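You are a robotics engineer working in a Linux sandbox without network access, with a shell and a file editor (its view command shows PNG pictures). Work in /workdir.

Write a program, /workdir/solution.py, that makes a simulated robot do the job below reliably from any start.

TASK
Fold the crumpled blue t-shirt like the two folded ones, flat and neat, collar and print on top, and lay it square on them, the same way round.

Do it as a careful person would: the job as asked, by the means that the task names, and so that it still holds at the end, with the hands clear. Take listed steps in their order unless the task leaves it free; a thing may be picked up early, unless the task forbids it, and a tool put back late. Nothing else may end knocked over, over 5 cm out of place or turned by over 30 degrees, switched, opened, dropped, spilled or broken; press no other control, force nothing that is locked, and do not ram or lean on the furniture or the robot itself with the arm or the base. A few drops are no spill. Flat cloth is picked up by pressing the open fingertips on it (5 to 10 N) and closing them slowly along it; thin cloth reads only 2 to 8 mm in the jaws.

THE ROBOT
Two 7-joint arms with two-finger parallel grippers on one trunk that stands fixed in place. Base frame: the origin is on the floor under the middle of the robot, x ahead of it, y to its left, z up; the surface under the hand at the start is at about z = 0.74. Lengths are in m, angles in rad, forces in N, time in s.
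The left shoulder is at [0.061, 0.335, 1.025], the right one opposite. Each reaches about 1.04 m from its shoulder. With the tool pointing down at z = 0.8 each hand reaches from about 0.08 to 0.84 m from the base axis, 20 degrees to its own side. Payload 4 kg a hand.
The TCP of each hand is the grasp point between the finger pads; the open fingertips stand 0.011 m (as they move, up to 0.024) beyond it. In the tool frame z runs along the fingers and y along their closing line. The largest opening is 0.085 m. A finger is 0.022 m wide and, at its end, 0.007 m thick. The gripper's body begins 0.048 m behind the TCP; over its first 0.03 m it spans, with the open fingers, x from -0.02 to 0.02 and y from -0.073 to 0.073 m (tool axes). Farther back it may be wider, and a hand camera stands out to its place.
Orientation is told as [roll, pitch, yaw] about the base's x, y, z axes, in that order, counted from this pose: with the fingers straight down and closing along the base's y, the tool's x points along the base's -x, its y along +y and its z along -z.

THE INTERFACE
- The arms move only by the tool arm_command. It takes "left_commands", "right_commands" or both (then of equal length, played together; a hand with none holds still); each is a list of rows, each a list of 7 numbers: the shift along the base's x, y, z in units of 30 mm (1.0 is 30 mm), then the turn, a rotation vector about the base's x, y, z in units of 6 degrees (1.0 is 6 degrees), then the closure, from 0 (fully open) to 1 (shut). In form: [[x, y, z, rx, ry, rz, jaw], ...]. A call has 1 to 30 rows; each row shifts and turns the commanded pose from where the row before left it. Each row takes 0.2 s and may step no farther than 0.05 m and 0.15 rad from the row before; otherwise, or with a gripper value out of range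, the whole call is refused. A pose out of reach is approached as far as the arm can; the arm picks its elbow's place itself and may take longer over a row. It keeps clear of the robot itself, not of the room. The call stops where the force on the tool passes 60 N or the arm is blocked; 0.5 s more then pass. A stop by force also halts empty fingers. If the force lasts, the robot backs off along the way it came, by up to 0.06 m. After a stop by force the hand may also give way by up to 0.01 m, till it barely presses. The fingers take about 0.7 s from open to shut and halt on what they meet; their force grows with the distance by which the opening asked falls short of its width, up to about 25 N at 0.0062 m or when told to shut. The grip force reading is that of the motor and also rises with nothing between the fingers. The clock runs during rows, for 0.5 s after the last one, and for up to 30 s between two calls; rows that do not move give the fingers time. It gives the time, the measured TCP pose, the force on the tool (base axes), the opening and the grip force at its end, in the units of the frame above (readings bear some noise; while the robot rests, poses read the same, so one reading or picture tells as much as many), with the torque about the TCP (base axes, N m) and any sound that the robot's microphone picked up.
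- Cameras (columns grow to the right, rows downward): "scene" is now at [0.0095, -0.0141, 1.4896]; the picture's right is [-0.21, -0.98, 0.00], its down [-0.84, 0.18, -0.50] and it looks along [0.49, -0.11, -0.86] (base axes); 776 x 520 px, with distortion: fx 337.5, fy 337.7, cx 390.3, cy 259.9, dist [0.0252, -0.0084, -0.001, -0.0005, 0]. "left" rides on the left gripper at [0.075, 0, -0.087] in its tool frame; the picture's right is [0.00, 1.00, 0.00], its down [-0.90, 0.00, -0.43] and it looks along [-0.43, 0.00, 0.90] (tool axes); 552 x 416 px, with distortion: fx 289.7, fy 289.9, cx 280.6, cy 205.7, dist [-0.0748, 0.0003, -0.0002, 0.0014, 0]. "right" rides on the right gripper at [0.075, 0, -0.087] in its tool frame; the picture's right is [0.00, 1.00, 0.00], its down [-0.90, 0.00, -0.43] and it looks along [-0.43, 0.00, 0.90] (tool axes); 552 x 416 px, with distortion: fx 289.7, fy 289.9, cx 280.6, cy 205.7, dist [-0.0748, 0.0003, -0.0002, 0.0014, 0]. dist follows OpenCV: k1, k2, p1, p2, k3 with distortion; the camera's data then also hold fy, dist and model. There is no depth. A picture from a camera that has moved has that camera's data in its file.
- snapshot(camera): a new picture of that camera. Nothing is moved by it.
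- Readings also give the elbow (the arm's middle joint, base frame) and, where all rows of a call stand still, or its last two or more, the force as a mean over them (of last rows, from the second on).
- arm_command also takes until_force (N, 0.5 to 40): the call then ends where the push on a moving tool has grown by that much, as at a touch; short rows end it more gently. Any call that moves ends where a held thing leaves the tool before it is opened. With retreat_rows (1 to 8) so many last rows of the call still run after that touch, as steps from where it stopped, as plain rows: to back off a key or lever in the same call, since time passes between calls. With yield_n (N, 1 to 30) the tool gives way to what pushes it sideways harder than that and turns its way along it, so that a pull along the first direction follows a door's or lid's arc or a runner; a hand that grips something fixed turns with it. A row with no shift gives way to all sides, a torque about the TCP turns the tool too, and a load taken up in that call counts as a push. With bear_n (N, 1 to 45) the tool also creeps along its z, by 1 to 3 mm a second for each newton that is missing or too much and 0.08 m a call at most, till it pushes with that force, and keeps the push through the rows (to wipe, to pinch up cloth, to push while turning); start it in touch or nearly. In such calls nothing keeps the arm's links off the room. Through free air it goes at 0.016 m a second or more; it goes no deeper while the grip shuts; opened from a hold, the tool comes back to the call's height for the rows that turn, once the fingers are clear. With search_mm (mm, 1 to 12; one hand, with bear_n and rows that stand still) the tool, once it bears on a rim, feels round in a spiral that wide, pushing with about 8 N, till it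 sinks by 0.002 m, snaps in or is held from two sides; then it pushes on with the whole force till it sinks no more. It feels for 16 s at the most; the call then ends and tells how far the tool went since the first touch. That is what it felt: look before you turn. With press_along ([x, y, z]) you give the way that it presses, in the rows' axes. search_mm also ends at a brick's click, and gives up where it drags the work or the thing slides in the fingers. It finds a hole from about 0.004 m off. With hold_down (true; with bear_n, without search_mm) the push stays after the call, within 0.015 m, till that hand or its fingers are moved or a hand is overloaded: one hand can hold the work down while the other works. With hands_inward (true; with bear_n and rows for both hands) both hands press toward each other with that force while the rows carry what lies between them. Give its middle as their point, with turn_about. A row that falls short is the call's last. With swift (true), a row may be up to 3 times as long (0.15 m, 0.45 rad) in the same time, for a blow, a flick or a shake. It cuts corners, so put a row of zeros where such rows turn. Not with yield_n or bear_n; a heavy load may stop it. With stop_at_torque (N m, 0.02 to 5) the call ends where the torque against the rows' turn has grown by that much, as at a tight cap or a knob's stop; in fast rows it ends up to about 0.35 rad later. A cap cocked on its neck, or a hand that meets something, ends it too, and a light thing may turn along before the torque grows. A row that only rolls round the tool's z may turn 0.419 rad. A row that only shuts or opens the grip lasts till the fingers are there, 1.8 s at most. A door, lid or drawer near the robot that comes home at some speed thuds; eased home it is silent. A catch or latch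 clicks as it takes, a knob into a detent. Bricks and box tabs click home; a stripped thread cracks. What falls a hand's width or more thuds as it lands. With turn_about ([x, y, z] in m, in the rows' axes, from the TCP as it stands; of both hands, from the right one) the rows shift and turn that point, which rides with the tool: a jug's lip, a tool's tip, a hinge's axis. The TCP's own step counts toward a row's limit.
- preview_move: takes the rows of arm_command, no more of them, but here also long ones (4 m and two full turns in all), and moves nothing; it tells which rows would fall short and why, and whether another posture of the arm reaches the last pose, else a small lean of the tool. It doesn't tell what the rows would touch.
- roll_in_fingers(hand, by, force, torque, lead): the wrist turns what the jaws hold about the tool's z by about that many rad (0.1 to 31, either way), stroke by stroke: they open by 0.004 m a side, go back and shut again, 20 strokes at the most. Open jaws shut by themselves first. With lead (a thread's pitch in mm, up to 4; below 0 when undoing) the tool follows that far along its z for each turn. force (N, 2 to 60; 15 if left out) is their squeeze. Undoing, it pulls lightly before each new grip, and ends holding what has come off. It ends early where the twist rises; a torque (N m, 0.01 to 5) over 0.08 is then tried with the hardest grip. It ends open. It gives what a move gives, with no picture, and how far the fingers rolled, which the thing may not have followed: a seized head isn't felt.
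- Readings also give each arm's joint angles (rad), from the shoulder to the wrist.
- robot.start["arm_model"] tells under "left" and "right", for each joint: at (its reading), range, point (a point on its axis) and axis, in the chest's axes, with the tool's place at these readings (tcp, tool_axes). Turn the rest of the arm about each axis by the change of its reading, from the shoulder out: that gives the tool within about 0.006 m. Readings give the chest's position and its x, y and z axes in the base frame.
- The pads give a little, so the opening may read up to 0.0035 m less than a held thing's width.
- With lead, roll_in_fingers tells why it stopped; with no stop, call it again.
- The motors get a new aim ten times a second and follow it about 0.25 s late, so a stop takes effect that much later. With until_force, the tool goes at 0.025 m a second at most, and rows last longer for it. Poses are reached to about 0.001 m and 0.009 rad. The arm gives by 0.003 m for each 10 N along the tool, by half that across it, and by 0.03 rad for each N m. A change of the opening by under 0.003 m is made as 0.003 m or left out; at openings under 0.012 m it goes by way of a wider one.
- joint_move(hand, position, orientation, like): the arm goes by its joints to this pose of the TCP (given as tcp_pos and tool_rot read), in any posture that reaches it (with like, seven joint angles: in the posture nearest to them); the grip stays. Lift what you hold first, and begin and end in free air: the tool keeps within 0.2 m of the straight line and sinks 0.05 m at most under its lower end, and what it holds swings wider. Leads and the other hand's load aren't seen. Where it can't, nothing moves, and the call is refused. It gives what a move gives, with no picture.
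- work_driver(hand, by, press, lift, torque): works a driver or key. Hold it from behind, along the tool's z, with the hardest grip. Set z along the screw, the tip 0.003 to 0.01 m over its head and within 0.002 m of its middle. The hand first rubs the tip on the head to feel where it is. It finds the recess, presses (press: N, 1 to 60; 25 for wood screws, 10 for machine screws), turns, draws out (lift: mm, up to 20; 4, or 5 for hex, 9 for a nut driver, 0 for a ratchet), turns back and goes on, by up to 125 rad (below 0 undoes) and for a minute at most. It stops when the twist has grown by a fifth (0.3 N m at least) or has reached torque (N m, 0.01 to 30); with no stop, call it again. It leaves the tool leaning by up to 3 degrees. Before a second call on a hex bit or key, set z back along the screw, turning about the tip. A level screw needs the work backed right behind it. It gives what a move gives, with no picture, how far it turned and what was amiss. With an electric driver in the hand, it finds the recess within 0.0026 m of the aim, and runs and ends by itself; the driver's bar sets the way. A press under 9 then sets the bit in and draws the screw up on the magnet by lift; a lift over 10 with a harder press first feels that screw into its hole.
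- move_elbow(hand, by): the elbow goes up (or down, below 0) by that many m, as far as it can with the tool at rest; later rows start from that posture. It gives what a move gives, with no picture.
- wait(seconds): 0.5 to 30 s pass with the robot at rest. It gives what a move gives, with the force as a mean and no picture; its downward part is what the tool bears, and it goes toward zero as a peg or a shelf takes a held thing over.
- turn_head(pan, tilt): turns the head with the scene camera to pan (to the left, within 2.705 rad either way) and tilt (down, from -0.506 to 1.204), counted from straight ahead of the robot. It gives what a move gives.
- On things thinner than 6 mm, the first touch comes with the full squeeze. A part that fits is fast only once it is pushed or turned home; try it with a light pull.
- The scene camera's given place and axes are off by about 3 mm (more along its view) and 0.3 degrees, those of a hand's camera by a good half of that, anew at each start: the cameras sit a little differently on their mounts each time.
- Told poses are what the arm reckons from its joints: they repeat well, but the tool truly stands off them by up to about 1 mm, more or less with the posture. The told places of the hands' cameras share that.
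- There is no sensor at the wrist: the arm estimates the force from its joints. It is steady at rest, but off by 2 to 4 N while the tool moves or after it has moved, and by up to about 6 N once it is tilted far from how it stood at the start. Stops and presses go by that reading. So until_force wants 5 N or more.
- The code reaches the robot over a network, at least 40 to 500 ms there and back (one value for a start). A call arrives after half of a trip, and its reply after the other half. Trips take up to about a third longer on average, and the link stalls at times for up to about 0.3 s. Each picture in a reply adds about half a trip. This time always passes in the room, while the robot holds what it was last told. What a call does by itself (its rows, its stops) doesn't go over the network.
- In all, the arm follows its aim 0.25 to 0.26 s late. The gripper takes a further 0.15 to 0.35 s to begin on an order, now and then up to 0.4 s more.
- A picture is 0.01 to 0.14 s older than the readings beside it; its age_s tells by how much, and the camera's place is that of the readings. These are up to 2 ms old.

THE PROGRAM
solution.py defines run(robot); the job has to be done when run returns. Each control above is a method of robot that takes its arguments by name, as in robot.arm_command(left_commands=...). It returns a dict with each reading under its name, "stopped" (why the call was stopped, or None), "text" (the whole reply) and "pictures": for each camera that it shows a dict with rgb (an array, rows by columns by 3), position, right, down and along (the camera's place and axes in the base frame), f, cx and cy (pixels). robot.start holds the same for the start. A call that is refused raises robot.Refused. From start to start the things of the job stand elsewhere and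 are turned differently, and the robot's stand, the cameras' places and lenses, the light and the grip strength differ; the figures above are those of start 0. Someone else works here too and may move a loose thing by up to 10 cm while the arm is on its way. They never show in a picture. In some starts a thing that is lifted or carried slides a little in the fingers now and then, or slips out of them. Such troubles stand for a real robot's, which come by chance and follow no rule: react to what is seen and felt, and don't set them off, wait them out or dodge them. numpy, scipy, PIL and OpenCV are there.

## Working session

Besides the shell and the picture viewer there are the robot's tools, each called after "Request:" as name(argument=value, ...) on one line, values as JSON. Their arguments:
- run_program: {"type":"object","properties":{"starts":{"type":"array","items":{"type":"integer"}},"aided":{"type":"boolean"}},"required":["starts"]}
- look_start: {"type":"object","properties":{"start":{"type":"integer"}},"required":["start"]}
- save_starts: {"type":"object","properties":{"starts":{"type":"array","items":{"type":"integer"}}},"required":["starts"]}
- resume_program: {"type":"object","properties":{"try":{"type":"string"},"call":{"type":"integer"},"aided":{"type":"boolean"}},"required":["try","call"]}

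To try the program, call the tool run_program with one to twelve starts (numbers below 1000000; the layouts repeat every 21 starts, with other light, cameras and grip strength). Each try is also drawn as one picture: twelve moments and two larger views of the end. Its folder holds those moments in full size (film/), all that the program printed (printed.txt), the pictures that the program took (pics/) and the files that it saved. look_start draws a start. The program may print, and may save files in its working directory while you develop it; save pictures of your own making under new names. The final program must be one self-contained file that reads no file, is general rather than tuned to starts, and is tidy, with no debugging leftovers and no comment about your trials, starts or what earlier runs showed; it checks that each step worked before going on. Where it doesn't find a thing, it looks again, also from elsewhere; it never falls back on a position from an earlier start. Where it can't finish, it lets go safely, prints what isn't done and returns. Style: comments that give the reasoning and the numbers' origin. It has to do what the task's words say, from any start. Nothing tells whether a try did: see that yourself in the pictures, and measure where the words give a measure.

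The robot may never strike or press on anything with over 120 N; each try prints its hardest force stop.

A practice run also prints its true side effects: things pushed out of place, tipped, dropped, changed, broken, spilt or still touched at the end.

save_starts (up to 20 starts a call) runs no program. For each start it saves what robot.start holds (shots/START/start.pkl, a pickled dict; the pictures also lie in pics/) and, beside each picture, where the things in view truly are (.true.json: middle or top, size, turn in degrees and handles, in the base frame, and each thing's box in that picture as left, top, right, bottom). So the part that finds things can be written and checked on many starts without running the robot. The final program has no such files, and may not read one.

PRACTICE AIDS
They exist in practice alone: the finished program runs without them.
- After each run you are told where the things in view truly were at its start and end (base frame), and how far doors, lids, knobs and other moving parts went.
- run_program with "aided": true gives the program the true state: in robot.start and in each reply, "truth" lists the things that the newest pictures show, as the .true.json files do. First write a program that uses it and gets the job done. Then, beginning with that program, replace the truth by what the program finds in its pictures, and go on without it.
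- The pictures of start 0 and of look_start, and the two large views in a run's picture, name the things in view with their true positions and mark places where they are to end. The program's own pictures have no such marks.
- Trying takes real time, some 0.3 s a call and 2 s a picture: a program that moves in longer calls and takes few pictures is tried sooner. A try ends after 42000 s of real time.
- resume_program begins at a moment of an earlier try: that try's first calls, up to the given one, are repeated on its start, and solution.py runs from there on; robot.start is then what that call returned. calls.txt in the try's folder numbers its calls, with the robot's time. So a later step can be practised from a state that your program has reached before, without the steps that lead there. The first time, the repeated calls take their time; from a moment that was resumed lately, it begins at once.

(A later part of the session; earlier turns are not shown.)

View /workdir/runs/002_start0/film.png

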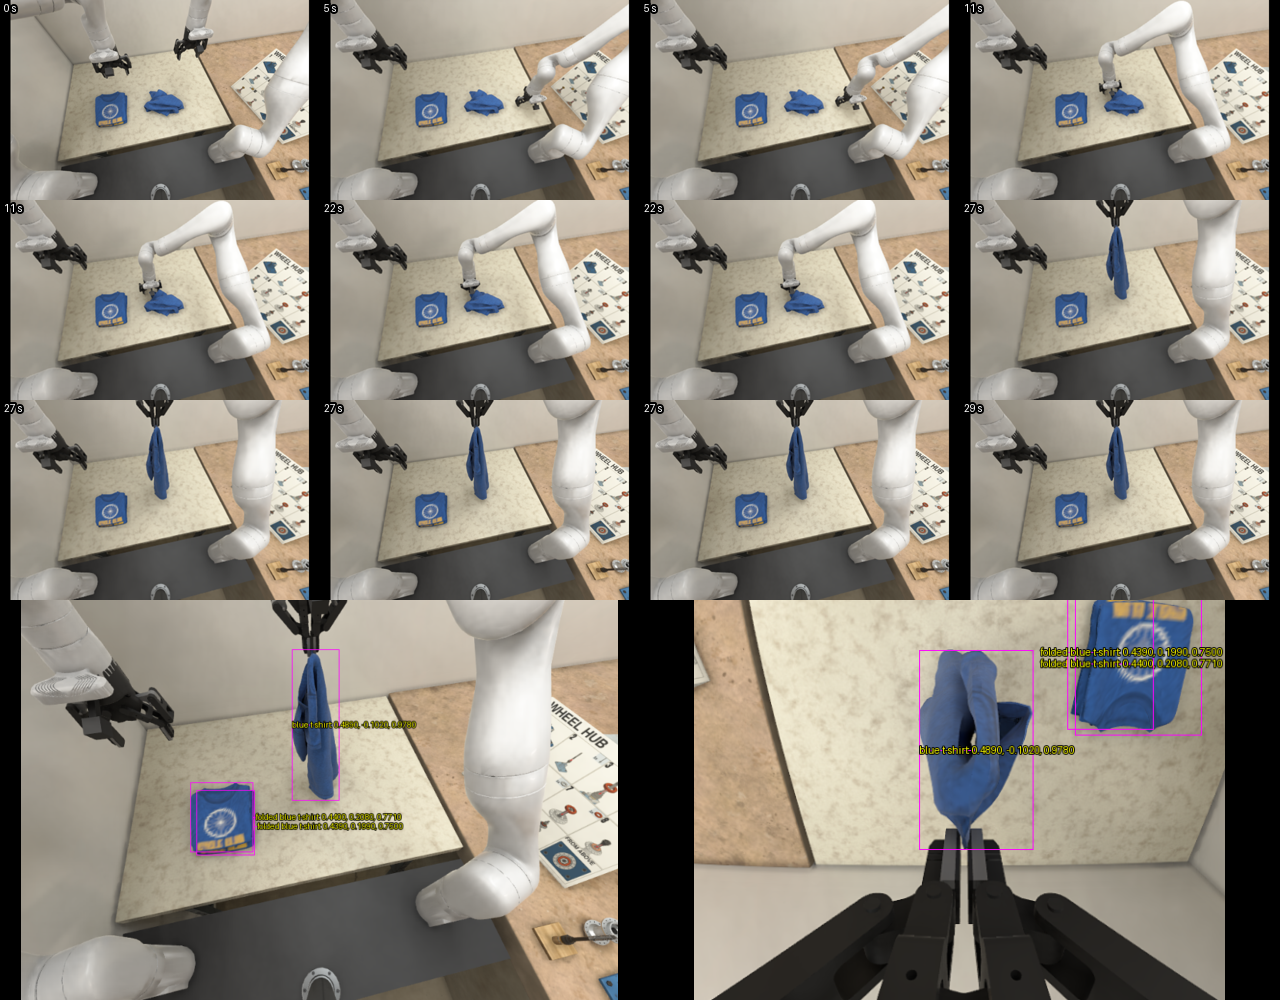

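```bash
cd /workdir; cat > dev/lib1.py <<'E'
import time, os, pickle
import numpy as np, cv2
from scipy import ndimage as ndi
from scipy.spatial.transform import Rotation as Rot
HANDS=('left','right')
SH={'left':np.array([0.061,0.335,1.025]),'right':np.array([0.061,-0.335,1.025])}
DOWN=Rot.from_matrix(np.diag([-1.,1,-1]))
TIP=0.024; WRIST=0.3095+TIP; ZT=0.74
def unit(v): v=np.asarray(v,float); return v/np.linalg.norm(v)
def P(xy,z): return np.array([xy[0],xy[1],z],float)
def tool(az,tilt):
    z=np.array([np.sin(tilt)*np.cos(az),np.sin(tilt)*np.sin(az),-np.cos(tilt)])
    x=np.array([np.cos(tilt)*np.cos(az),np.cos(tilt)*np.sin(az),np.sin(tilt)])
    return Rot.from_matrix(np.stack([x,np.cross(z,x),z],1))
def radial(h,p): return np.arctan2(p[1]-SH[h][1],p[0]-SH[h][0])
def need_tilt(h,p,az,lo=0.0,reach=0.69):
    ts=np.arange(lo,1.9,0.02)
    z=np.stack([np.sin(ts)*np.cos(az),np.sin(ts)*np.sin(az),-np.cos(ts)],1)
    d=np.linalg.norm(np.asarray(p)-WRIST*z-SH[h],axis=1)
    ok=np.nonzero(d<reach)[0]
    return ts[ok[0]] if len(ok) else ts[np.argmin(d)]
def easy(h,p,lo=0.0,az=None):
    az=radial(h,p) if az is None else az
    lo=max(lo,min(1.3,(p[2]-1.0)*3.0))
    return tool(az,need_tilt(h,p,az,lo))
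def project(p,Q):
    Q=np.asarray(Q,float)-np.asarray(p['position'])
    z=Q@np.asarray(p['along']); x=Q@np.asarray(p['right'])/z; y=Q@np.asarray(p['down'])/z
    k1,k2,p1,p2,k3=p['dist']; r2=x*x+y*y
    g=1+k1*r2+k2*r2**2+k3*r2**3
    u=x*g+2*p1*x*y+p2*(r2+2*x*x); v=y*g+p1*(r2+2*y*y)+2*p2*x*y
    bad=(z<=0.01)|(r2>3)
    return np.where(bad,-1e4,u*p['f']+p['cx']),np.where(bad,-1e4,v*p['fy']+p['cy'])
X1,Y1,RES=1.25,0.52,0.002
GX,GY=np.meshgrid(np.arange(X1,0.10,-RES),np.arange(Y1,-0.52,-RES),indexing='ij')
def top(p,z=ZT):
    u,v=project(p,np.stack([GX,GY,np.full_like(GX,z)],-1))
    return cv2.remap(p['rgb'],u.astype('f4'),v.astype('f4'),cv2.INTER_LINEAR)
def blue(im):
    f=cv2.GaussianBlur(im.astype('f4'),(0,0),0.8)
    m=(f[...,2]>1.45*f[...,0]+4)&(f[...,2]>1.15*f[...,1])
    m=cv2.morphologyEx(m.astype('u1'),cv2.MORPH_OPEN,np.ones((3,3)))
    return ndi.binary_fill_holes(m)
def pts(m): return np.stack([GX[m],GY[m]],1)
class Bot:
    def __init__(s,robot):
        s.r=robot; s.last=robot.start; s.cmd={}
        s.jaw={h:1-robot.start[h+'_opening']/0.085 if robot.start[h+'_opening']>0.012 else 1.0 for h in HANDS}
        for h in HANDS: s.sync(h)
        s.t0=time.time(); s.n=0
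    def measured(s,h):
        R=Rot.from_euler('xyz',s.last[h+'_tool_rot'])*DOWN
        return np.array(s.last[h+'_tcp_pos'])+R.apply([0,0,TIP]),R
    def sync(s,h): s.cmd[h]=s.measured(h)
    def pos(s,h): return s.cmd[h][0].copy()
    def rot(s,h): return s.cmd[h][1]
    def truth(s,r=None):
        for t in (r or s.last).get('truth',[]) or []:
            if t.get('name')=='blue t-shirt': return t
    def log(s,tag):
        r=s.last
        print(f"#{s.n} [{time.time()-s.t0:.0f}s t={r['time_s']}] {tag} {r['stopped'] or ''}")
        for h in HANDS: print('    ',h[0],s.measured(h)[0].round(4),'err',((s.measured(h)[0]-s.cmd[h][0])*1000).round(0),'F',r[h+'_wrist_force'],'o',r[h+'_opening'],r[h+'_grasp_force'],'elb',np.round(r[h+'_elbow'],2),'q',np.round(r[h+'_joint angles'],1))
        for l in r['text'].split('\n'):
            if 'reach' in l or 'sound' in l or 'left the' in l: print('     !!',l)
        t=s.truth()
        if t: print('     T',t.get('own_corners'),t.get('neck'),t.get('lies_open'),t.get('top_z'))
    def go(s,left=None,right=None,speed=0.24,n=None,tag='',**kw):
        ways={h:w for h,w in (('left',left),('right',right)) if w is not None}
        m=max(len(w) for w in ways.values()); full={}
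        swift=speed>0.25
        for h,way in ways.items():
            cur=[s.pos(h),s.rot(h),s.jaw[h]]; full[h]=[cur]
            for i in range(m):
                w=list(way[i]) if i<len(way) else []
                w+= [None]*(3-len(w))
                if isinstance(w[1],str): w[1]=easy(h,w[0])
                cur=[c if v is None else v for c,v in zip(cur,w)]; cur[0]=np.asarray(cur[0],float); full[h].append(cur)
        rows={h:[] for h in ways}; poses={h:[] for h in ways}
        for i in range(m):
            k=1 if n is None else (n[i] or 1)
            for h in ways:
                (p,R,_),(q,Q,_)=full[h][i:i+2]; a=(Q*R.inv()).magnitude()
                if n is None or not n[i]: k=max(k,int(np.ceil((np.linalg.norm(q-p)+a*TIP)/(speed*0.2))),int(np.ceil(a/(0.3 if swift else 0.145))))
            for h in ways:
                (p,R,j),(q,Q,jj)=full[h][i:i+2]; rv=(Q*R.inv()).as_rotvec(); prev=p-R.apply([0,0,TIP])
                for t in np.arange(1,k+1)/k:
                    Rt=Rot.from_rotvec(rv*t)*R; pt=p+(q-p)*t; tcp=pt-Rt.apply([0,0,TIP])
                    rows[h].append([float(v) for v in (*((tcp-prev)/0.03),*(rv/k/np.radians(6)),np.clip(j+(jj-j)*t,0,1))]); poses[h].append((pt,Rt)); prev=tcp
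        if swift: kw['swift']=True
        N=len(next(iter(rows.values())))
        for a in range(0,N,30):
            s.last=s.r.arm_command(**{h+'_commands':r[a:a+30] for h,r in rows.items()},**kw); s.n+=1
            for h in ways: s.cmd[h]=poses[h][min(a+30,N)-1]; s.jaw[h]=rows[h][min(a+30,N)-1][6]
            s.log(f'go {tag} rows={N}')
            bad=[h for h in ways if s.last['stopped'] or np.linalg.norm(s.measured(h)[0]-s.cmd[h][0])>0.012]
            for h in bad: s.sync(h)
            if bad: return False
        return True
    def one(s,h,way,**kw): return s.go(**{h:way},**kw)
    def snap(s,c='scene'):
        r=s.r.snapshot(camera=c); s.n+=1; print(f'#{s.n} snap',c,f'{time.time()-s.t0:.0f}s'); s.seen=r
        return r['pictures'][c]
    def pinch(s,spots,opening=0.04,press=0.001,over=0.07,speed=0.5):
        j=1-opening/0.085; ways={};dn={}
        for h,(xy,R) in spots.items():
            R=R or easy(h,P(xy,ZT)); t=np.arccos(-R.apply([0,0,1])[2]); z=ZT+0.011*np.sin(t)
            ways[h]=[(P(xy,z+over),R,j),(P(xy,z+0.02),)]
            dn[h]=[(P(xy,z-press-0.001),),(P(xy,z-press-0.0012),),(P(xy,z-press),None,1.0),(P(xy,z-press+0.0005),)]
        s.go(**ways,speed=speed,tag='over')
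        s.go(**dn,n=[2,1,4,2],tag='pinch')
        return {h:s.last[h+'_opening'] for h in spots}
PARK={'left':np.array([0.36,0.30,1.05]),'right':np.array([0.36,-0.48,1.05])}
def park(h): return (PARK[h],tool(0,0.2),0.5)
def other(h): return 'left' if h=='right' else 'right'
def turn_hands(b):
    b.go(left=[(PARK['left'],tool(np.pi*0.5,0),0.5),park('left')],right=[(PARK['right'],tool(np.pi*0.5,0),0.5),park('right')],speed=0.6,tag='turn')
E
cat dev/lib1.py > solution.py; cat >> solution.py <<'E'
def run(robot):
    b=Bot(robot)
    pile=[t for t in robot.start['truth'] if t['name'].startswith('folded')][0]
    pc=np.array(pile['centre'][:2])
    def shirt(pic):
        m=blue(top(pic)); m&=np.hypot(GX-pc[0]-0.02,GY-pc[1]-0.005)>0.10
        lab,n=ndi.label(m); best=None
        for i in range(1,n+1):
            q=pts(lab==i)
            if np.linalg.norm(q.mean(0)-pc)>0.1 and (best is None or len(q)>len(best)): best=q
        return best
    q=shirt(robot.start['pictures']['scene']); c=q.mean(0)
    turn_hands(b)
    robot.turn_head(pan=-0.15,tilt=0.9); b.n+=1
    xm=c[0]+0.05
    nk=np.array(b.truth(robot.start)['neck'][:2])
    b.pinch({'right':(nk+0.02*unit(nk-c),None)})
    # hang, trail to the right
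    h='right'
    b.one(h,[(b.pos(h)+[0,0,0.1],),((xm,-0.05,1.29),'e')],tag='hang',speed=0.35)
    b.snap()
    b.one(h,[((xm,-0.07,1.2),'e'),((xm,-0.36,0.95),'e')],tag='trail')
    q=shirt(b.snap()); tip=q[np.argmax(q[:,1])]; near=q[np.linalg.norm(q-tip,axis=1)<0.03].mean(0)
    print('tip',tip,near)
    b.pinch({'left':(near,None)})
    b.go(right=[(b.pos('right')+[0,0,0.001],None,0.4),(b.pos('right')+[0,0,0.002],),park('right')],left=[(b.pos('left')+[0,0,0.05],),(b.pos('left')+[0,0,0.1],),((xm,-0.22,1.38),'e')],n=[2,2,0],tag='hang2',speed=0.35)
    b.snap()
    b.one('left',[((xm,-0.20,1.29),'e'),((xm,0.1,1.1),'e')],tag='trail')
    q=shirt(b.snap()); tip=q[np.argmin(q[:,1])]; near=q[np.linalg.norm(q-tip,axis=1)<0.03].mean(0)
    print('tip',tip,near)
    b.pinch({'right':(near,None)})
    b.go(right=[((xm,-0.37,1.15),'e')],left=[((xm,0.13,1.15),'e')],tag='both')
    b.snap()
    for i in range(3):
        b.go(right=[(b.pos('right')+[0,-0.02,0],)],tag='stretch')
        b.snap()
        if abs(b.last['right_wrist_force'][1]-b.last['left_wrist_force'][1])>6: break
E
(while true; do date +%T; top -bn1 | head -12 | tail -6; sleep 60; done) > dev/top.log 2>&1 &
```

```text
(no output)
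```

Request:
run_program(starts=[0,2,3,5], aided=true)

```text
start 0: the program ran to its end; ended at 52 s after 20 calls; force stops 0; side effects: club tee is still touched; picture: runs/003_start0/film.png
truly, at the start (base frame, m): blue t-shirt middle [0.405, -0.12, 0.765], its own corners (two of the hem, then the upper outer ends) [[0.338, -0.109, 0.742], [0.399, -0.144, 0.767], [0.397, -0.037, 0.741], [0.37, -0.192, 0.741]], the middle of its top edge [0.487, -0.061, 0.741], 21% lying open; folded blue t-shirt middle [0.44, 0.208, 0.771], turned -90.0 degrees; folded blue t-shirt middle [0.439, 0.199, 0.75], turned -92.0 degrees
truly, at the end (base frame, m): blue t-shirt middle [0.473, -0.16, 1.116], its own corners (two of the hem, then the upper outer ends) [[0.447, 0.135, 1.141], [0.451, -0.084, 0.97], [0.42, -0.371, 1.054], [0.499, -0.095, 0.999]], the middle of its top edge [0.498, -0.321, 1.103], 20% lying open; folded blue t-shirt middle [0.44, 0.208, 0.771], turned -90.0 degrees; folded blue t-shirt middle [0.439, 0.199, 0.75], turned -92.0 degrees
19, 1.112], [0.405, -0.216, 0.918], [0.491, -0.198, 1.102]] [0.482, -0.265, 0.985] 0.13 1.403
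#12 snap scene 515s
#13 [575s t=39.4] go trail rows=11 
     l [0.4623 0.1002 1.0999] err [-1.  0. -0.] F [0.7, -1.0, 0.7] o 0.0031 25.2 elb [0.06 0.17 1.41] q [ 1.6  0.4  1.6  1.6 -0.5  1.3  0.5]
     r [ 0.3596 -0.4795  1.0495] err [-0.  0. -1.] F [1.0, 1.1, 0.1] o 0.0441 0.1 elb [-0.   -0.38  1.44] q [ 0.6 -0.2  1.   1.9  0.1  1.2  0.4]
     T [[0.446, 0.114, 1.097], [0.436, 0.165, 0.828], [0.409, -0.007, 0.741], [0.476, 0.173, 0.817]] [0.463, -0.008, 0.743] 0.19 1.119
#14 snap scene 582s
tip [ 0.442 -0.094] [ 0.43968    -0.08074462]
#15 [636s t=42.8] go over rows=6 
     l [0.4624 0.1    1.0996] err [-1.  0. -0.] F [0.2, 0.3, -0.3] o 0.0031 24.8 elb [0.06 0.17 1.41] q [ 1.6  0.4  1.6  1.6 -0.5  1.3  0.5]
     r [ 0.4399 -0.0807  0.7607] err [0. 0. 1.] F [0.8, -0.3, 2.1] o 0.0413 0.0 elb [ 0.24 -0.12  1.34] q [ 0.9  0.7  0.5  1.8 -0.5  0.7  0.4]
     T [[0.446, 0.113, 1.097], [0.412, 0.13, 0.825], [0.409, -0.007, 0.741], [0.456, 0.154, 0.811]] [0.463, -0.008, 0.743] 0.19 1.118
#16 [718s t=46.7] go pinch rows=9 
     l [0.4623 0.1001 1.0997] err [-1.  0. -0.] F [0.3, 0.4, -0.3] o 0.0031 24.9 elb [0.06 0.17 1.41] q [ 1.6  0.4  1.6  1.6 -0.5  1.3  0.5]
     r [ 0.4397 -0.0783  0.7425] err [0. 2. 3.] F [1.6, 2.5, 8.2] o 0.0039 15.7 elb [ 0.26 -0.11  1.33] q [ 0.9  0.8  0.4  1.8 -0.5  0.7  0.5]
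     T [[0.446, 0.114, 1.097], [0.412, 0.132, 0.825], [0.413, -0.02, 0.741], [0.456, 0.155, 0.811]] [0.467, -0.012, 0.742] 0.17 1.118
#17 [788s t=49.8] go both rows=11 
     l [0.4621 0.1252 1.1499] err [-1. -5. -0.] F [0.4, -6.5, -0.6] o 0.0031 25.1 elb [0.02 0.2  1.42] q [ 2.   0.3  2.   1.6 -0.5  1.3  0.5]
     r [ 0.4616 -0.3667  1.1508] err [-1.  3.  1.] F [0.5, 10.1, 1.1] o 0.0039 24.9 elb [ 0.01 -0.42  1.43] q [ 1.  -0.3  0.8  1.7  0.3  1.2 -0.3]
     T [[0.447, 0.137, 1.143], [0.45, -0.076, 0.959], [0.418, -0.358, 1.055], [0.504, -0.09, 0.986]] [0.493, -0.314, 1.098] 0.21 1.18
#18 snap scene 796s
#19 [823s t=51.5] go stretch rows=1 
     l [0.462  0.1234 1.1502] err [-1. -7.  0.] F [1.0, -10.2, -0.3] o 0.0035 24.8 elb [0.02 0.2  1.42] q [ 2.   0.3  2.   1.6 -0.5  1.3  0.5]
     r [ 0.4621 -0.3839  1.1506] err [-1.  6.  1.] F [0.4, 10.6, 0.6] o 0.0043 24.9 elb [ 0.01 -0.42  1.43] q [ 1.  -0.3  0.8  1.7  0.3  1.2 -0.2]
     T [[0.447, 0.135, 1.141], [0.449, -0.084, 0.97], [0.418, -0.37, 1.055], [0.498, -0.094, 0.999]] [0.498, -0.321, 1.103] 0.2 1.18
#20 snap scene 831s

start 2: the program ran to its end; ended at 53 s after 20 calls; force stops 0; side effects: club tee is still touched; picture: runs/003_start2/film.png
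truly, at the start (base frame, m): blue t-shirt middle [0.54, -0.086, 0.765], its own corners (two of the hem, then the upper outer ends) [[0.478, -0.059, 0.742], [0.529, -0.108, 0.767], [0.552, -0.003, 0.741], [0.489, -0.147, 0.741]], the middle of its top edge [0.634, -0.048, 0.741], 20% lying open; folded blue t-shirt middle [0.528, 0.2, 0.771], turned -93.0 degrees; folded blue t-shirt middle [0.526, 0.188, 0.75], turned -96.0 degrees
truly, at the end (base frame, m): blue t-shirt middle [0.609, -0.172, 1.106], its own corners (two of the hem, then the upper outer ends) [[0.593, 0.125, 1.15], [0.58, -0.075, 0.954], [0.536, -0.339, 1.018], [0.635, -0.131, 1.005]], the middle of its top edge [0.633, -0.357, 1.118], 23% lying open; folded blue t-shirt middle [0.528, 0.2, 0.771], turned -93.0 degrees; folded blue t-shirt middle [0.526, 0.188, 0.75], turned -96.0 degrees
, 1.111], [0.512, -0.23, 0.915], [0.672, -0.23, 1.068]] [0.623, -0.25, 0.956] 0.13 1.399
#12 snap scene 518s
#13 [570s t=37.9] go trail rows=11 
     l [0.6051 0.0998 1.0991] err [ 0. -0. -1.] F [0.0, -1.7, 0.9] o 0.0037 30.4 elb [0.21 0.11 1.35] q [ 1.   0.7  1.4  1.1 -0.8  1.5  0.5]
     r [ 0.36   -0.4791  1.0506] err [-0.  1.  1.] F [1.7, -0.9, -0.4] o 0.0425 0.1 elb [ 0.   -0.38  1.44] q [ 0.6 -0.2  1.   1.9  0.1  1.2  0.4]
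     T [[0.595, 0.104, 1.102], [0.572, 0.146, 0.822], [0.498, -0.069, 0.745], [0.643, 0.148, 0.781]] [0.639, -0.021, 0.742] 0.24 1.112
#14 snap scene 573s
tip [ 0.654 -0.084] [ 0.65224699 -0.07087349]
#15 [615s t=40.3] go over rows=7 
     l [0.6051 0.0999 1.0993] err [ 0. -0. -1.] F [0.9, -0.6, -0.1] o 0.0037 31.4 elb [0.21 0.11 1.35] q [ 1.   0.7  1.4  1.1 -0.8  1.5  0.5]
     r [ 0.6535 -0.0696  0.7621] err [1. 1. 2.] F [1.5, 0.2, 1.4] o 0.0425 0.0 elb [ 0.37 -0.11  1.21] q [ 0.6  1.1  0.6  1.  -0.5  1.2  0.3]
     T [[0.595, 0.105, 1.102], [0.591, 0.127, 0.817], [0.498, -0.07, 0.745], [0.651, 0.126, 0.777]] [0.64, -0.02, 0.742] 0.23 1.112
#16 [794s t=48.5] go pinch rows=9 
     l [0.605  0.0996 1.0993] err [ 0. -0. -1.] F [0.9, -0.8, -0.1] o 0.0037 30.9 elb [0.21 0.11 1.35] q [ 1.   0.7  1.4  1.1 -0.8  1.5  0.5]
     r [ 0.6533 -0.0684  0.7428] err [1. 2. 3.] F [0.6, 1.2, 5.6] o 0.004 10.0 elb [ 0.37 -0.11  1.21] q [ 0.6  1.1  0.6  1.  -0.5  1.2  0.3]
     T [[0.595, 0.104, 1.102], [0.589, 0.123, 0.817], [0.502, -0.077, 0.746], [0.648, 0.118, 0.776]] [0.652, -0.032, 0.742] 0.22 1.112
#17 [856s t=51.8] go both rows=11 
     l [0.6042 0.124  1.1488] err [-1. -6. -1.] F [1.5, -8.3, -0.2] o 0.0037 30.9 elb [0.17 0.12 1.38] q [ 1.1  0.6  1.5  1.2 -0.8  1.4  0.5]
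     r [ 0.6044 -0.3648  1.1506] err [-1.  5.  1.] F [-1.0, 6.3, 0.8] o 0.0037 30.9 elb [ 0.16 -0.27  1.43] q [ 0.6  0.3  1.   1.3 -0.3  1.2  0.3]
     T [[0.594, 0.128, 1.15], [0.595, -0.063, 0.944], [0.536, -0.328, 1.016], [0.641, -0.123, 0.996]] [0.631, -0.347, 1.115] 0.22 1.176
#18 snap scene 859s
#19 [874s t=52.6] go stretch rows=1 
     l [0.6036 0.1213 1.1485] err [-1. -9. -2.] F [1.8, -11.7, -0.5] o 0.0037 30.7 elb [0.17 0.13 1.38] q [ 1.1  0.6  1.5  1.2 -0.8  1.4  0.5]
     r [ 0.605  -0.3812  1.1506] err [-0.  9.  1.] F [-0.6, 10.3, 0.1] o 0.0037 30.8 elb [ 0.17 -0.28  1.43] q [ 0.5  0.3  0.9  1.3 -0.4  1.2  0.3]
     T [[0.593, 0.126, 1.15], [0.58, -0.075, 0.954], [0.535, -0.337, 1.02], [0.633, -0.131, 1.004]] [0.633, -0.357, 1.118] 0.23 1.176
#20 snap scene 876s

start 3: the program ran to its end; ended at 53 s after 20 calls; force stops 0; side effects: club tee is still touched; picture: runs/003_start3/film.png
truly, at the start (base frame, m): blue t-shirt middle [0.5, -0.101, 0.765], its own corners (two of the hem, then the upper outer ends) [[0.438, -0.127, 0.742], [0.508, -0.124, 0.767], [0.449, -0.035, 0.741], [0.509, -0.18, 0.741]], the middle of its top edge [0.538, -0.007, 0.741], 20% lying open; folded blue t-shirt middle [0.495, 0.255, 0.771], turned -86.0 degrees; folded blue t-shirt middle [0.497, 0.249, 0.75], turned -88.0 degrees
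truly, at the end (base frame, m): blue t-shirt middle [0.566, -0.163, 1.108], its own corners (two of the hem, then the upper outer ends) [[0.552, 0.127, 1.14], [0.555, -0.065, 0.97], [0.519, -0.349, 1.045], [0.595, -0.115, 0.986]], the middle of its top edge [0.596, -0.338, 1.103], 25% lying open; folded blue t-shirt middle [0.495, 0.255, 0.771], turned -86.0 degrees; folded blue t-shirt middle [0.497, 0.249, 0.75], turned -88.0 degrees
-0.159, 1.118], [0.519, -0.203, 0.912], [0.559, -0.171, 1.065]] [0.592, -0.239, 0.95] 0.1 1.396
#12 snap scene 507s
#13 [570s t=37.9] go trail rows=11 
     l [0.5601 0.1009 1.1002] err [-1.  1.  0.] F [-0.2, -0.8, -2.5] o 0.0035 19.9 elb [0.17 0.09 1.35] q [ 1.2  0.7  1.6  1.3 -0.9  1.5  0.6]
     r [ 0.3608 -0.478   1.0507] err [1. 2. 1.] F [-0.7, -0.7, 0.4] o 0.0435 0.1 elb [ 0.   -0.39  1.44] q [ 0.7 -0.2  1.   1.9  0.1  1.2  0.3]
     T [[0.551, 0.104, 1.094], [0.618, 0.144, 0.846], [0.523, -0.031, 0.741], [0.543, 0.113, 0.773]] [0.603, -0.044, 0.742] 0.21 1.116
#14 snap scene 572s
tip [ 0.582 -0.11 ] [ 0.58110145 -0.09722899]
#15 [611s t=40.2] go over rows=7 
     l [0.5603 0.1013 1.1   ] err [-0.  1. -0.] F [0.3, -0.4, -1.4] o 0.0035 19.7 elb [0.17 0.09 1.35] q [ 1.2  0.7  1.6  1.3 -0.9  1.5  0.6]
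     r [ 0.5813 -0.0954  0.7607] err [0. 2. 1.] F [1.2, 0.0, 0.7] o 0.0408 0.1 elb [ 0.32 -0.1   1.26] q [ 0.7  1.   0.6  1.4 -0.6  1.   0.4]
     T [[0.551, 0.104, 1.093], [0.612, 0.146, 0.844], [0.523, -0.031, 0.741], [0.539, 0.112, 0.773]] [0.603, -0.044, 0.742] 0.21 1.116
#16 [770s t=48.6] go pinch rows=9 
     l [0.5602 0.1011 1.1   ] err [-1.  1. -0.] F [0.2, -0.6, -1.7] o 0.0035 20.0 elb [0.17 0.09 1.35] q [ 1.2  0.7  1.6  1.3 -0.9  1.5  0.6]
     r [ 0.5828 -0.0942  0.7423] err [2. 3. 3.] F [-0.1, 0.0, 5.6] o 0.0043 5.5 elb [ 0.32 -0.1   1.26] q [ 0.7  1.   0.6  1.4 -0.6  1.   0.4]
     T [[0.551, 0.104, 1.093], [0.607, 0.154, 0.844], [0.526, -0.038, 0.741], [0.533, 0.104, 0.774]] [0.61, -0.05, 0.742] 0.2 1.116
#17 [837s t=52.2] go both rows=11 
     l [0.5607 0.1281 1.1495] err [-0. -2. -1.] F [0.8, -5.9, -1.3] o 0.0035 19.4 elb [0.13 0.12 1.38] q [ 1.3  0.5  1.7  1.4 -0.8  1.4  0.6]
     r [ 0.5609 -0.3659  1.1515] err [0. 4. 1.] F [-0.8, 5.9, -0.3] o 0.0035 20.4 elb [ 0.11 -0.29  1.44] q [ 0.8  0.1  1.1  1.5 -0.2  1.2  0.2]
     T [[0.553, 0.129, 1.14], [0.556, -0.054, 0.959], [0.521, -0.339, 1.043], [0.594, -0.107, 0.973]] [0.593, -0.328, 1.098] 0.24 1.173
#18 snap scene 840s
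#19 [854s t=53.2] go stretch rows=1 
     l [0.5603 0.1263 1.1493] err [-1. -4. -1.] F [0.4, -7.6, -0.8] o 0.0035 19.7 elb [0.13 0.12 1.38] q [ 1.3  0.5  1.7  1.4 -0.8  1.4  0.6]
     r [ 0.561  -0.3829  1.1502] err [0. 7. 0.] F [0.9, 8.1, -0.1] o 0.0035 19.8 elb [ 0.12 -0.29  1.44] q [ 0.8  0.2  1.1  1.5 -0.3  1.2  0.3]
     T [[0.552, 0.127, 1.14], [0.554, -0.064, 0.97], [0.52, -0.348, 1.044], [0.595, -0.114, 0.986]] [0.596, -0.338, 1.102] 0.25 1.171
#20 snap scene 857s

start 5: the program ran to its end; ended at 49 s after 20 calls; force stops 0; side effects: club tee is still touched; picture: runs/003_start5/film.png
truly, at the start (base frame, m): blue t-shirt middle [0.681, -0.101, 0.765], its own corners (two of the hem, then the upper outer ends) [[0.62, -0.13, 0.742], [0.69, -0.124, 0.767], [0.628, -0.037, 0.741], [0.693, -0.18, 0.741]], the middle of its top edge [0.716, -0.006, 0.741], 20% lying open; folded blue t-shirt middle [0.685, 0.242, 0.771], turned -82.0 degrees; folded blue t-shirt middle [0.687, 0.239, 0.75], turned -84.0 degrees; hub axle middle [0.225, -0.58, 0.833], turned 180.0 degrees
truly, at the end (base frame, m): blue t-shirt middle [0.748, -0.165, 1.084], its own corners (two of the hem, then the upper outer ends) [[0.732, 0.119, 1.134], [0.7, -0.043, 0.968], [0.685, -0.333, 1.016], [0.795, -0.129, 0.964]], the middle of its top edge [0.751, -0.346, 1.087], 23% lying open; folded blue t-shirt middle [0.685, 0.242, 0.771], turned -82.0 degrees; folded blue t-shirt middle [0.687, 0.239, 0.75], turned -84.0 degrees
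1.103], [0.647, -0.224, 0.906], [0.815, -0.226, 1.038]] [0.742, -0.234, 0.928] 0.14 1.388
#12 snap scene 485s
#13 [527s t=34.6] go trail rows=11 
     l [0.753  0.1004 1.0991] err [-0.  0. -1.] F [0.3, -0.8, 0.0] o 0.0025 27.9 elb [0.31 0.14 1.3 ] q [ 0.7  0.8  1.2  0.8 -1.   1.4  0.4]
     r [ 0.3605 -0.4793  1.0498] err [ 1.  1. -0.] F [0.8, -1.6, 0.1] o 0.0435 0.0 elb [ 0.01 -0.37  1.44] q [ 0.5 -0.2  0.9  1.9  0.1  1.2  0.4]
     T [[0.733, 0.108, 1.079], [0.684, 0.124, 0.83], [0.642, -0.025, 0.741], [0.789, 0.119, 0.747]] [0.748, -0.048, 0.748] 0.24 1.108
#14 snap scene 530s
tip [ 0.782 -0.122] [ 0.77591525 -0.10723729]
#15 [563s t=37.3] go over rows=8 
     l [0.7531 0.1007 1.1   ] err [-0.  1.  0.] F [-0.5, 0.0, -1.0] o 0.0025 28.0 elb [0.31 0.14 1.3 ] q [ 0.7  0.8  1.2  0.8 -1.   1.4  0.4]
     r [ 0.7782 -0.1062  0.7654] err [2. 1. 3.] F [1.7, -0.9, 2.2] o 0.0405 0.0 elb [ 0.41 -0.15  1.18] q [ 0.5  1.2  0.6  0.7 -0.6  1.1  0.3]
     T [[0.733, 0.108, 1.08], [0.7, 0.096, 0.827], [0.642, -0.025, 0.741], [0.783, 0.11, 0.747]] [0.749, -0.048, 0.748] 0.23 1.109
#16 [720s t=45.5] go pinch rows=9 
     l [0.753  0.1005 1.0999] err [-0.  0. -0.] F [0.1, -0.1, -1.5] o 0.0025 27.9 elb [0.31 0.14 1.3 ] q [ 0.7  0.8  1.2  0.8 -1.   1.4  0.4]
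     r [ 0.7777 -0.1045  0.747 ] err [2. 3. 5.] F [-0.6, 0.2, 5.5] o 0.0029 10.7 elb [ 0.41 -0.15  1.17] q [ 0.5  1.2  0.6  0.8 -0.6  1.1  0.3]
     T [[0.733, 0.107, 1.08], [0.7, 0.091, 0.827], [0.648, -0.032, 0.741], [0.779, 0.109, 0.747]] [0.762, -0.059, 0.744] 0.22 1.109
#17 [766s t=48.3] go both rows=11 
     l [0.7532 0.1264 1.1504] err [-0. -4.  0.] F [-0.2, -6.0, -0.1] o 0.0025 27.6 elb [0.29 0.15 1.33] q [ 0.7  0.8  1.2  0.8 -1.   1.4  0.4]
     r [ 0.7528 -0.3655  1.1509] err [-1.  4.  1.] F [1.7, 4.8, -1.8] o 0.0029 11.6 elb [ 0.31 -0.28  1.36] q [ 0.2  0.6  0.7  0.7 -0.6  1.4  0.2]
     T [[0.733, 0.123, 1.133], [0.706, -0.034, 0.954], [0.679, -0.326, 1.014], [0.791, -0.121, 0.953]] [0.746, -0.334, 1.083] 0.23 1.164
#18 snap scene 769s
#19 [783s t=49.2] go stretch rows=1 
     l [0.7529 0.1238 1.1501] err [-0. -6.  0.] F [-0.2, -6.5, 0.2] o 0.0025 27.6 elb [0.29 0.15 1.33] q [ 0.7  0.8  1.2  0.8 -1.   1.4  0.4]
     r [ 0.7534 -0.3827  1.1505] err [-0.  7.  0.] F [1.1, 6.3, -1.4] o 0.0029 11.4 elb [ 0.32 -0.29  1.36] q [ 0.2  0.7  0.7  0.7 -0.6  1.4  0.3]
     T [[0.732, 0.12, 1.134], [0.696, -0.045, 0.968], [0.688, -0.328, 1.016], [0.794, -0.128, 0.964]] [0.752, -0.345, 1.087] 0.23 1.163
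#20 snap scene 785s
```

```bash
cd /workdir; tail -14 dev/top.log; pkill -f "sleep 60"; cat runs/003_start0/printed.txt | head -70; ls runs/003_start0/pics
cat > dev/mont.py <<'E'
import sys,glob,cv2,numpy as np
# usage: mont.py cols scale files...
cols=int(sys.argv[1]); sc=float(sys.argv[2]); fs=sys.argv[3:]
ims=[]
for f in fs:
    im=cv2.imread(f); im=cv2.resize(im,None,fx=sc,fy=sc,interpolation=cv2.INTER_AREA if sc<1 else cv2.INTER_CUBIC)
    cv2.putText(im,f.replace('runs/','').replace('pics/',''),(4,14),0,0.45,(0,0,255),1); ims.append(im)
H=max(i.shape[0] for i in ims); W=max(i.shape[1] for i in ims); R=(len(ims)+cols-1)//cols
out=np.zeros((H*R,W*cols,3),'u1')
for k,i in enumerate(ims): out[k//cols*H:k//cols*H+i.shape[0],k%cols*W:k%cols*W+i.shape[1]]=i
cv2.imwrite('dev/m.jpg',out,[1,88])
E
python3 dev/mont.py 5 0.5 $(for s in 0 2 3 5; do ls runs/003_start$s/pics/*scene.png | tail -n +2 | sed -n '1p;2p;3p;4p;6p'; done)
```

```text
23:39:35
  PID USER      PR  NI    VIRT    RES    SHR S  %CPU  %MEM     TIME+ COMMAND
    1 root      10 -10   64988  12884  10132 S   0.0   0.3   0:08.39 process_a+
    2 root      20   0       0      0      0 S   0.0   0.0   0:00.00 kthreadd
    3 root      20   0       0      0      0 S   0.0   0.0   0:00.00 pool_work+
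    4 root       0 -20       0      0      0 I   0.0   0.0   0:00.00 kworker/R+
    5 root       0 -20       0      0      0 I   0.0   0.0   0:00.00 kworker/R+
23:40:35
  PID USER      PR  NI    VIRT    RES    SHR S  %CPU  %MEM     TIME+ COMMAND
    1 root      10 -10   64992  12888  10132 S   0.0   0.3   0:08.51 process_a+
    2 root      20   0       0      0      0 S   0.0   0.0   0:00.00 kthreadd
    3 root      20   0       0      0      0 S   0.0   0.0   0:00.00 pool_work+
    4 root       0 -20       0      0      0 I   0.0   0.0   0:00.00 kworker/R+
    5 root       0 -20       0      0      0 I   0.0   0.0   0:00.00 kworker/R+
#1 [4s t=2.5] go turn rows=12 stopped in row 3 (left hand): the arm was blocked (upper arm on something outside); the commanded pose is now the measured one
     l [0.4163 0.1668 1.0233] err [  56. -133.  -27.] F [-0.9, 0.5, -0.7] o 0.064 0.1 elb [0.18 0.37 1.42] q [-0.2  0.3 -0.9  1.6  0.3  1.3  3. ]
     r [ 0.4389 -0.3305  1.0319] err [ 79. 149. -18.] F [0.7, 0.0, 0.1] o 0.064 0.0 elb [ 0.15 -0.46  1.41] q [-0.9  0.4 -1.2  1.6  0.4  1.4  2.2]
     T [[0.338, -0.109, 0.742], [0.399, -0.144, 0.767], [0.397, -0.037, 0.741], [0.37, -0.192, 0.741]] [0.487, -0.061, 0.741] 0.21 0.813
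#3 [16s t=7.1] go over rows=8 
     l [0.4164 0.1668 1.0234] err [0. 0. 0.] F [-0.9, -0.1, -1.1] o 0.064 0.1 elb [0.18 0.37 1.42] q [-0.2  0.3 -0.9  1.6  0.3  1.3  3. ]
     r [ 0.503  -0.0479  0.7595] err [ 0.  1. -0.] F [2.4, 1.9, -0.1] o 0.0386 0.0 elb [ 0.27 -0.1   1.3 ] q [ 0.8  0.8  0.5  1.6 -0.5  0.8  0.4]
     T [[0.338, -0.109, 0.742], [0.399, -0.144, 0.767], [0.397, -0.037, 0.741], [0.37, -0.192, 0.741]] [0.487, -0.061, 0.741] 0.21 0.813
#4 [164s t=15.5] go pinch rows=9 
     l [0.4163 0.1667 1.0234] err [-0. -0.  0.] F [-0.6, -0.1, -0.9] o 0.064 0.0 elb [0.18 0.37 1.42] q [-0.2  0.3 -0.9  1.6  0.3  1.3  3. ]
     r [ 0.5042 -0.0482  0.7428] err [1. 0. 3.] F [1.8, -0.8, 8.1] o 0.0027 8.7 elb [ 0.28 -0.1   1.3 ] q [ 0.8  0.9  0.5  1.6 -0.5  0.8  0.4]
     T [[0.338, -0.109, 0.742], [0.4, -0.144, 0.767], [0.396, -0.036, 0.741], [0.37, -0.192, 0.741]] [0.482, -0.051, 0.742] 0.2 0.813
#5 [218s t=18.9] go hang rows=9 
     l [0.4164 0.1668 1.0233] err [ 0.  0. -0.] F [-0.8, -0.1, -0.9] o 0.064 0.1 elb [0.18 0.37 1.42] q [-0.2  0.3 -0.9  1.6  0.3  1.3  3. ]
     r [ 0.4632 -0.0498  1.2887] err [ 0.  0. -1.] F [1.1, 2.1, -0.4] o 0.0027 8.2 elb [ 0.04 -0.41  1.44] q [ 1.2 -0.2  0.5  1.5  0.2  0.9 -0.2]
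     T [[0.476, -0.05, 0.819], [0.455, -0.036, 0.863], [0.381, -0.051, 1.11], [0.484, -0.006, 0.998]] [0.479, -0.034, 1.257] 0.11 1.303
#6 snap scene 224s
#7 [291s t=23.5] go trail rows=12 
     l [0.4163 0.1667 1.0233] err [-0. -0. -0.] F [-0.4, -0.5, -0.4] o 0.064 0.0 elb [0.18 0.37 1.42] q [-0.2  0.3 -0.9  1.6  0.3  1.3  3. ]
     r [ 0.4627 -0.3595  0.9493] err [-0.  1. -1.] F [1.1, 2.8, 1.9] o 0.0027 7.7 elb [ 0.2  -0.24  1.41] q [ 0.6  0.4  0.9  1.8 -0.3  1.2  0.4]
     T [[0.459, -0.082, 0.742], [0.402, -0.098, 0.745], [0.379, -0.308, 0.799], [0.491, -0.222, 0.741]] [0.472, -0.369, 0.907] 0.24 0.961
#8 snap scene 297s
tip [ 0.46  -0.082] [ 0.45551131 -0.09761991]
#9 [355s t=27.8] go over rows=11 
     l [ 0.4558 -0.097   0.7595] err [ 0.  1. -0.] F [0.3, 0.9, -0.6] o 0.0421 0.1 elb [ 0.17 -0.03  1.21] q [ 1.3  1.1  1.   1.3 -1.   1.2  0.6]
     r [ 0.4627 -0.3593  0.9494] err [-0.  1. -1.] F [2.1, -0.2, 2.0] o 0.0027 8.2 elb [ 0.2  -0.24  1.41] q [ 0.6  0.4  0.9  1.8 -0.3  1.2  0.4]
     T [[0.457, -0.078, 0.742], [0.403, -0.098, 0.745], [0.379, -0.308, 0.799], [0.491, -0.222, 0.741]] [0.472, -0.369, 0.907] 0.25 0.961
#10 [437s t=32.2] go pinch rows=9 
     l [ 0.4561 -0.0995  0.7449] err [ 1. -2.  5.] F [-0.5, -2.4, 8.2] o 0.0035 24.9 elb [ 0.17 -0.04  1.2 ] q [ 1.3  1.1  1.   1.3 -1.   1.2  0.6]
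     r [ 0.4625 -0.3594  0.9494] err [-0.  1. -1.] F [2.3, 0.3, 1.6] o 0.0027 8.1 elb [ 0.2  -0.24  1.41] q [ 0.6  0.4  0.9  1.8 -0.3  1.2  0.4]
     T [[0.445, -0.082, 0.751], [0.413, -0.09, 0.745], [0.38, -0.298, 0.802], [0.493, -0.221, 0.741]] [0.472, -0.368, 0.907] 0.24 0.961
#11 [508s t=35.7] go hang2 rows=13 
     l [ 0.4634 -0.2195  1.3805] err [1. 1. 1.] F [1.5, -0.2, -0.4] o 0.0031 25.1 elb [0.03 0.17 1.42] q [ 1.8  0.4  1.5  1.2 -0.9  0.9  0.5]
     r [ 0.3594 -0.4798  1.0498] err [-1.  0. -0.] F [1.0, 1.1, 0.6] o 0.0441 0.1 elb [-0.   -0.38  1.44] q [ 0.6 -0.2  1.   1.9  0.1  1.2  0.4]
     T [[0.458, -0.208, 1.364], [0.446, -0.19, 1.112], [0.405, -0.216, 0.918], [0.491, -0.198, 1.102]] [0.482, -0.265, 0.985] 0.13 1.403
#12 snap scene 515s
#13 [575s t=39.4] go trail rows=11 
     l [0.4623 0.1002 1.0999] err [-1.  0. -0.] F [0.7, -1.0, 0.7] o 0.0031 25.2 elb [0.06 0.17 1.41] q [ 1.6  0.4  1.6  1.6 -0.5  1.3  0.5]
     r [ 0.3596 -0.4795  1.0495] err [-0.  0. -1.] F [1.0, 1.1, 0.1] o 0.0441 0.1 elb [-0.   -0.38  1.44] q [ 0.6 -0.2  1.   1.9  0.1  1.2  0.4]
     T [[0.446, 0.114, 1.097], [0.436, 0.165, 0.828], [0.409, -0.007, 0.741], [0.476, 0.173, 0.817]] [0.463, -0.008, 0.743] 0.19 1.119
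#14 snap scene 582s
tip [ 0.442 -0.094] [ 0.43968    -0.08074462]
#15 [636s t=42.8] go over rows=6 
     l [0.4624 0.1    1.0996] err [-1.  0. -0.] F [0.2, 0.3, -0.3] o 0.0031 24.8 elb [0.06 0.17 1.41] q [ 1.6  0.4  1.6  1.6 -0.5  1.3  0.5]
     r [ 0.4399 -0.0807  0.7607] err [0. 0. 1.] F [0.8, -0.3, 2.1] o 0.0413 0.0 elb [ 0.24 -0.12  1.34] q [ 0.9  0.7  0.5  1.8 -0.5  0.7  0.4]
     T [[0.446, 0.113, 1.097], [0.412, 0.13, 0.825], [0.409, -0.007, 0.741], [0.456, 0.154, 0.811]] [0.463, -0.008, 0.743] 0.19 1.118
#16 [718s t=46.7] go pinch rows=9 
     l [0.4623 0.1001 1.0997] err [-1.  0. -0.] F [0.3, 0.4, -0.3] o 0.0031 24.9 elb [0.06 0.17 1.41] q [ 1.6  0.4  1.6  1.6 -0.5  1.3  0.5]
     r [ 0.4397 -0.0783  0.7425] err [0. 2. 3.] F [1.6, 2.5, 8.2] o 0.0039 15.7 elb [ 0.26 -0.11  1.33] q [ 0.9  0.8  0.4  1.8 -0.5  0.7  0.5]
     T [[0.446, 0.114, 1.097], [0.412, 0.132, 0.825], [0.413, -0.02, 0.741], [0.456, 0.155, 0.811]] [0.467, -0.012, 0.742] 0.17 1.118
#17 [788s t=49.8] go both rows=11 
     l [0.4621 0.1252 1.1499] err [-1. -5. -0.] F [0.4, -6.5, -0.6] o 0.0031 25.1 elb [0.02 0.2  1.42] q [ 2.   0.3  2.   1.6 -0.5  1.3  0.5]
     r [ 0.4616 -0.3667  1.1508] err [-1.  3.  1.] F [0.5, 10.1, 1.1] o 0.0039 24.9 elb [ 0.01 -0.42  1.43] q [ 1.  -0.3  0.8  1.7  0.3  1.2 -0.3]
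     T [[0.447, 0.137, 1.143], [0.45, -0.076, 0.959], [0.418, -0.358, 1.055], [0.504, -0.09, 0.986]] [0.493, -0.314, 1.098] 0.21 1.18
#18 snap scene 796s
#19 [823s t=51.5] go stretch rows=1 
     l [0.462  0.1234 1.1502] err [-1. -7.  0.] F [1.0, -10.2, -0.3] o 0.0035 24.8 elb [0.02 0.2  1.42] q [ 2.   0.3  2.   1.6 -0.5  1.3  0.5]
     r [ 0.4621 -0.3839  1.1506] err [-1.  6.  1.] F [0.4, 10.6, 0.6] o 0.0043 24.9 elb [ 0.01 -0.42  1.43] q [ 1.  -0.3  0.8  1.7  0.3  1.2 -0.2]
     T [[0.447, 0.135, 1.141], [0.449, -0.084, 0.97], [0.418, -0.37, 1.055], [0.498, -0.094, 0.999]] [0.498, -0.321, 1.103] 0.2 1.18
#20 snap scene 831s
000_left.json
000_left.png
000_right.json
000_right.png
000_scene.json
000_scene.png
008_scene.json
008_scene.png
010_scene.json
010_scene.png
015_scene.json
015_scene.png
017_scene.json
017_scene.png
022_scene.json
022_scene.png
024_scene.json
024_scene.png
```

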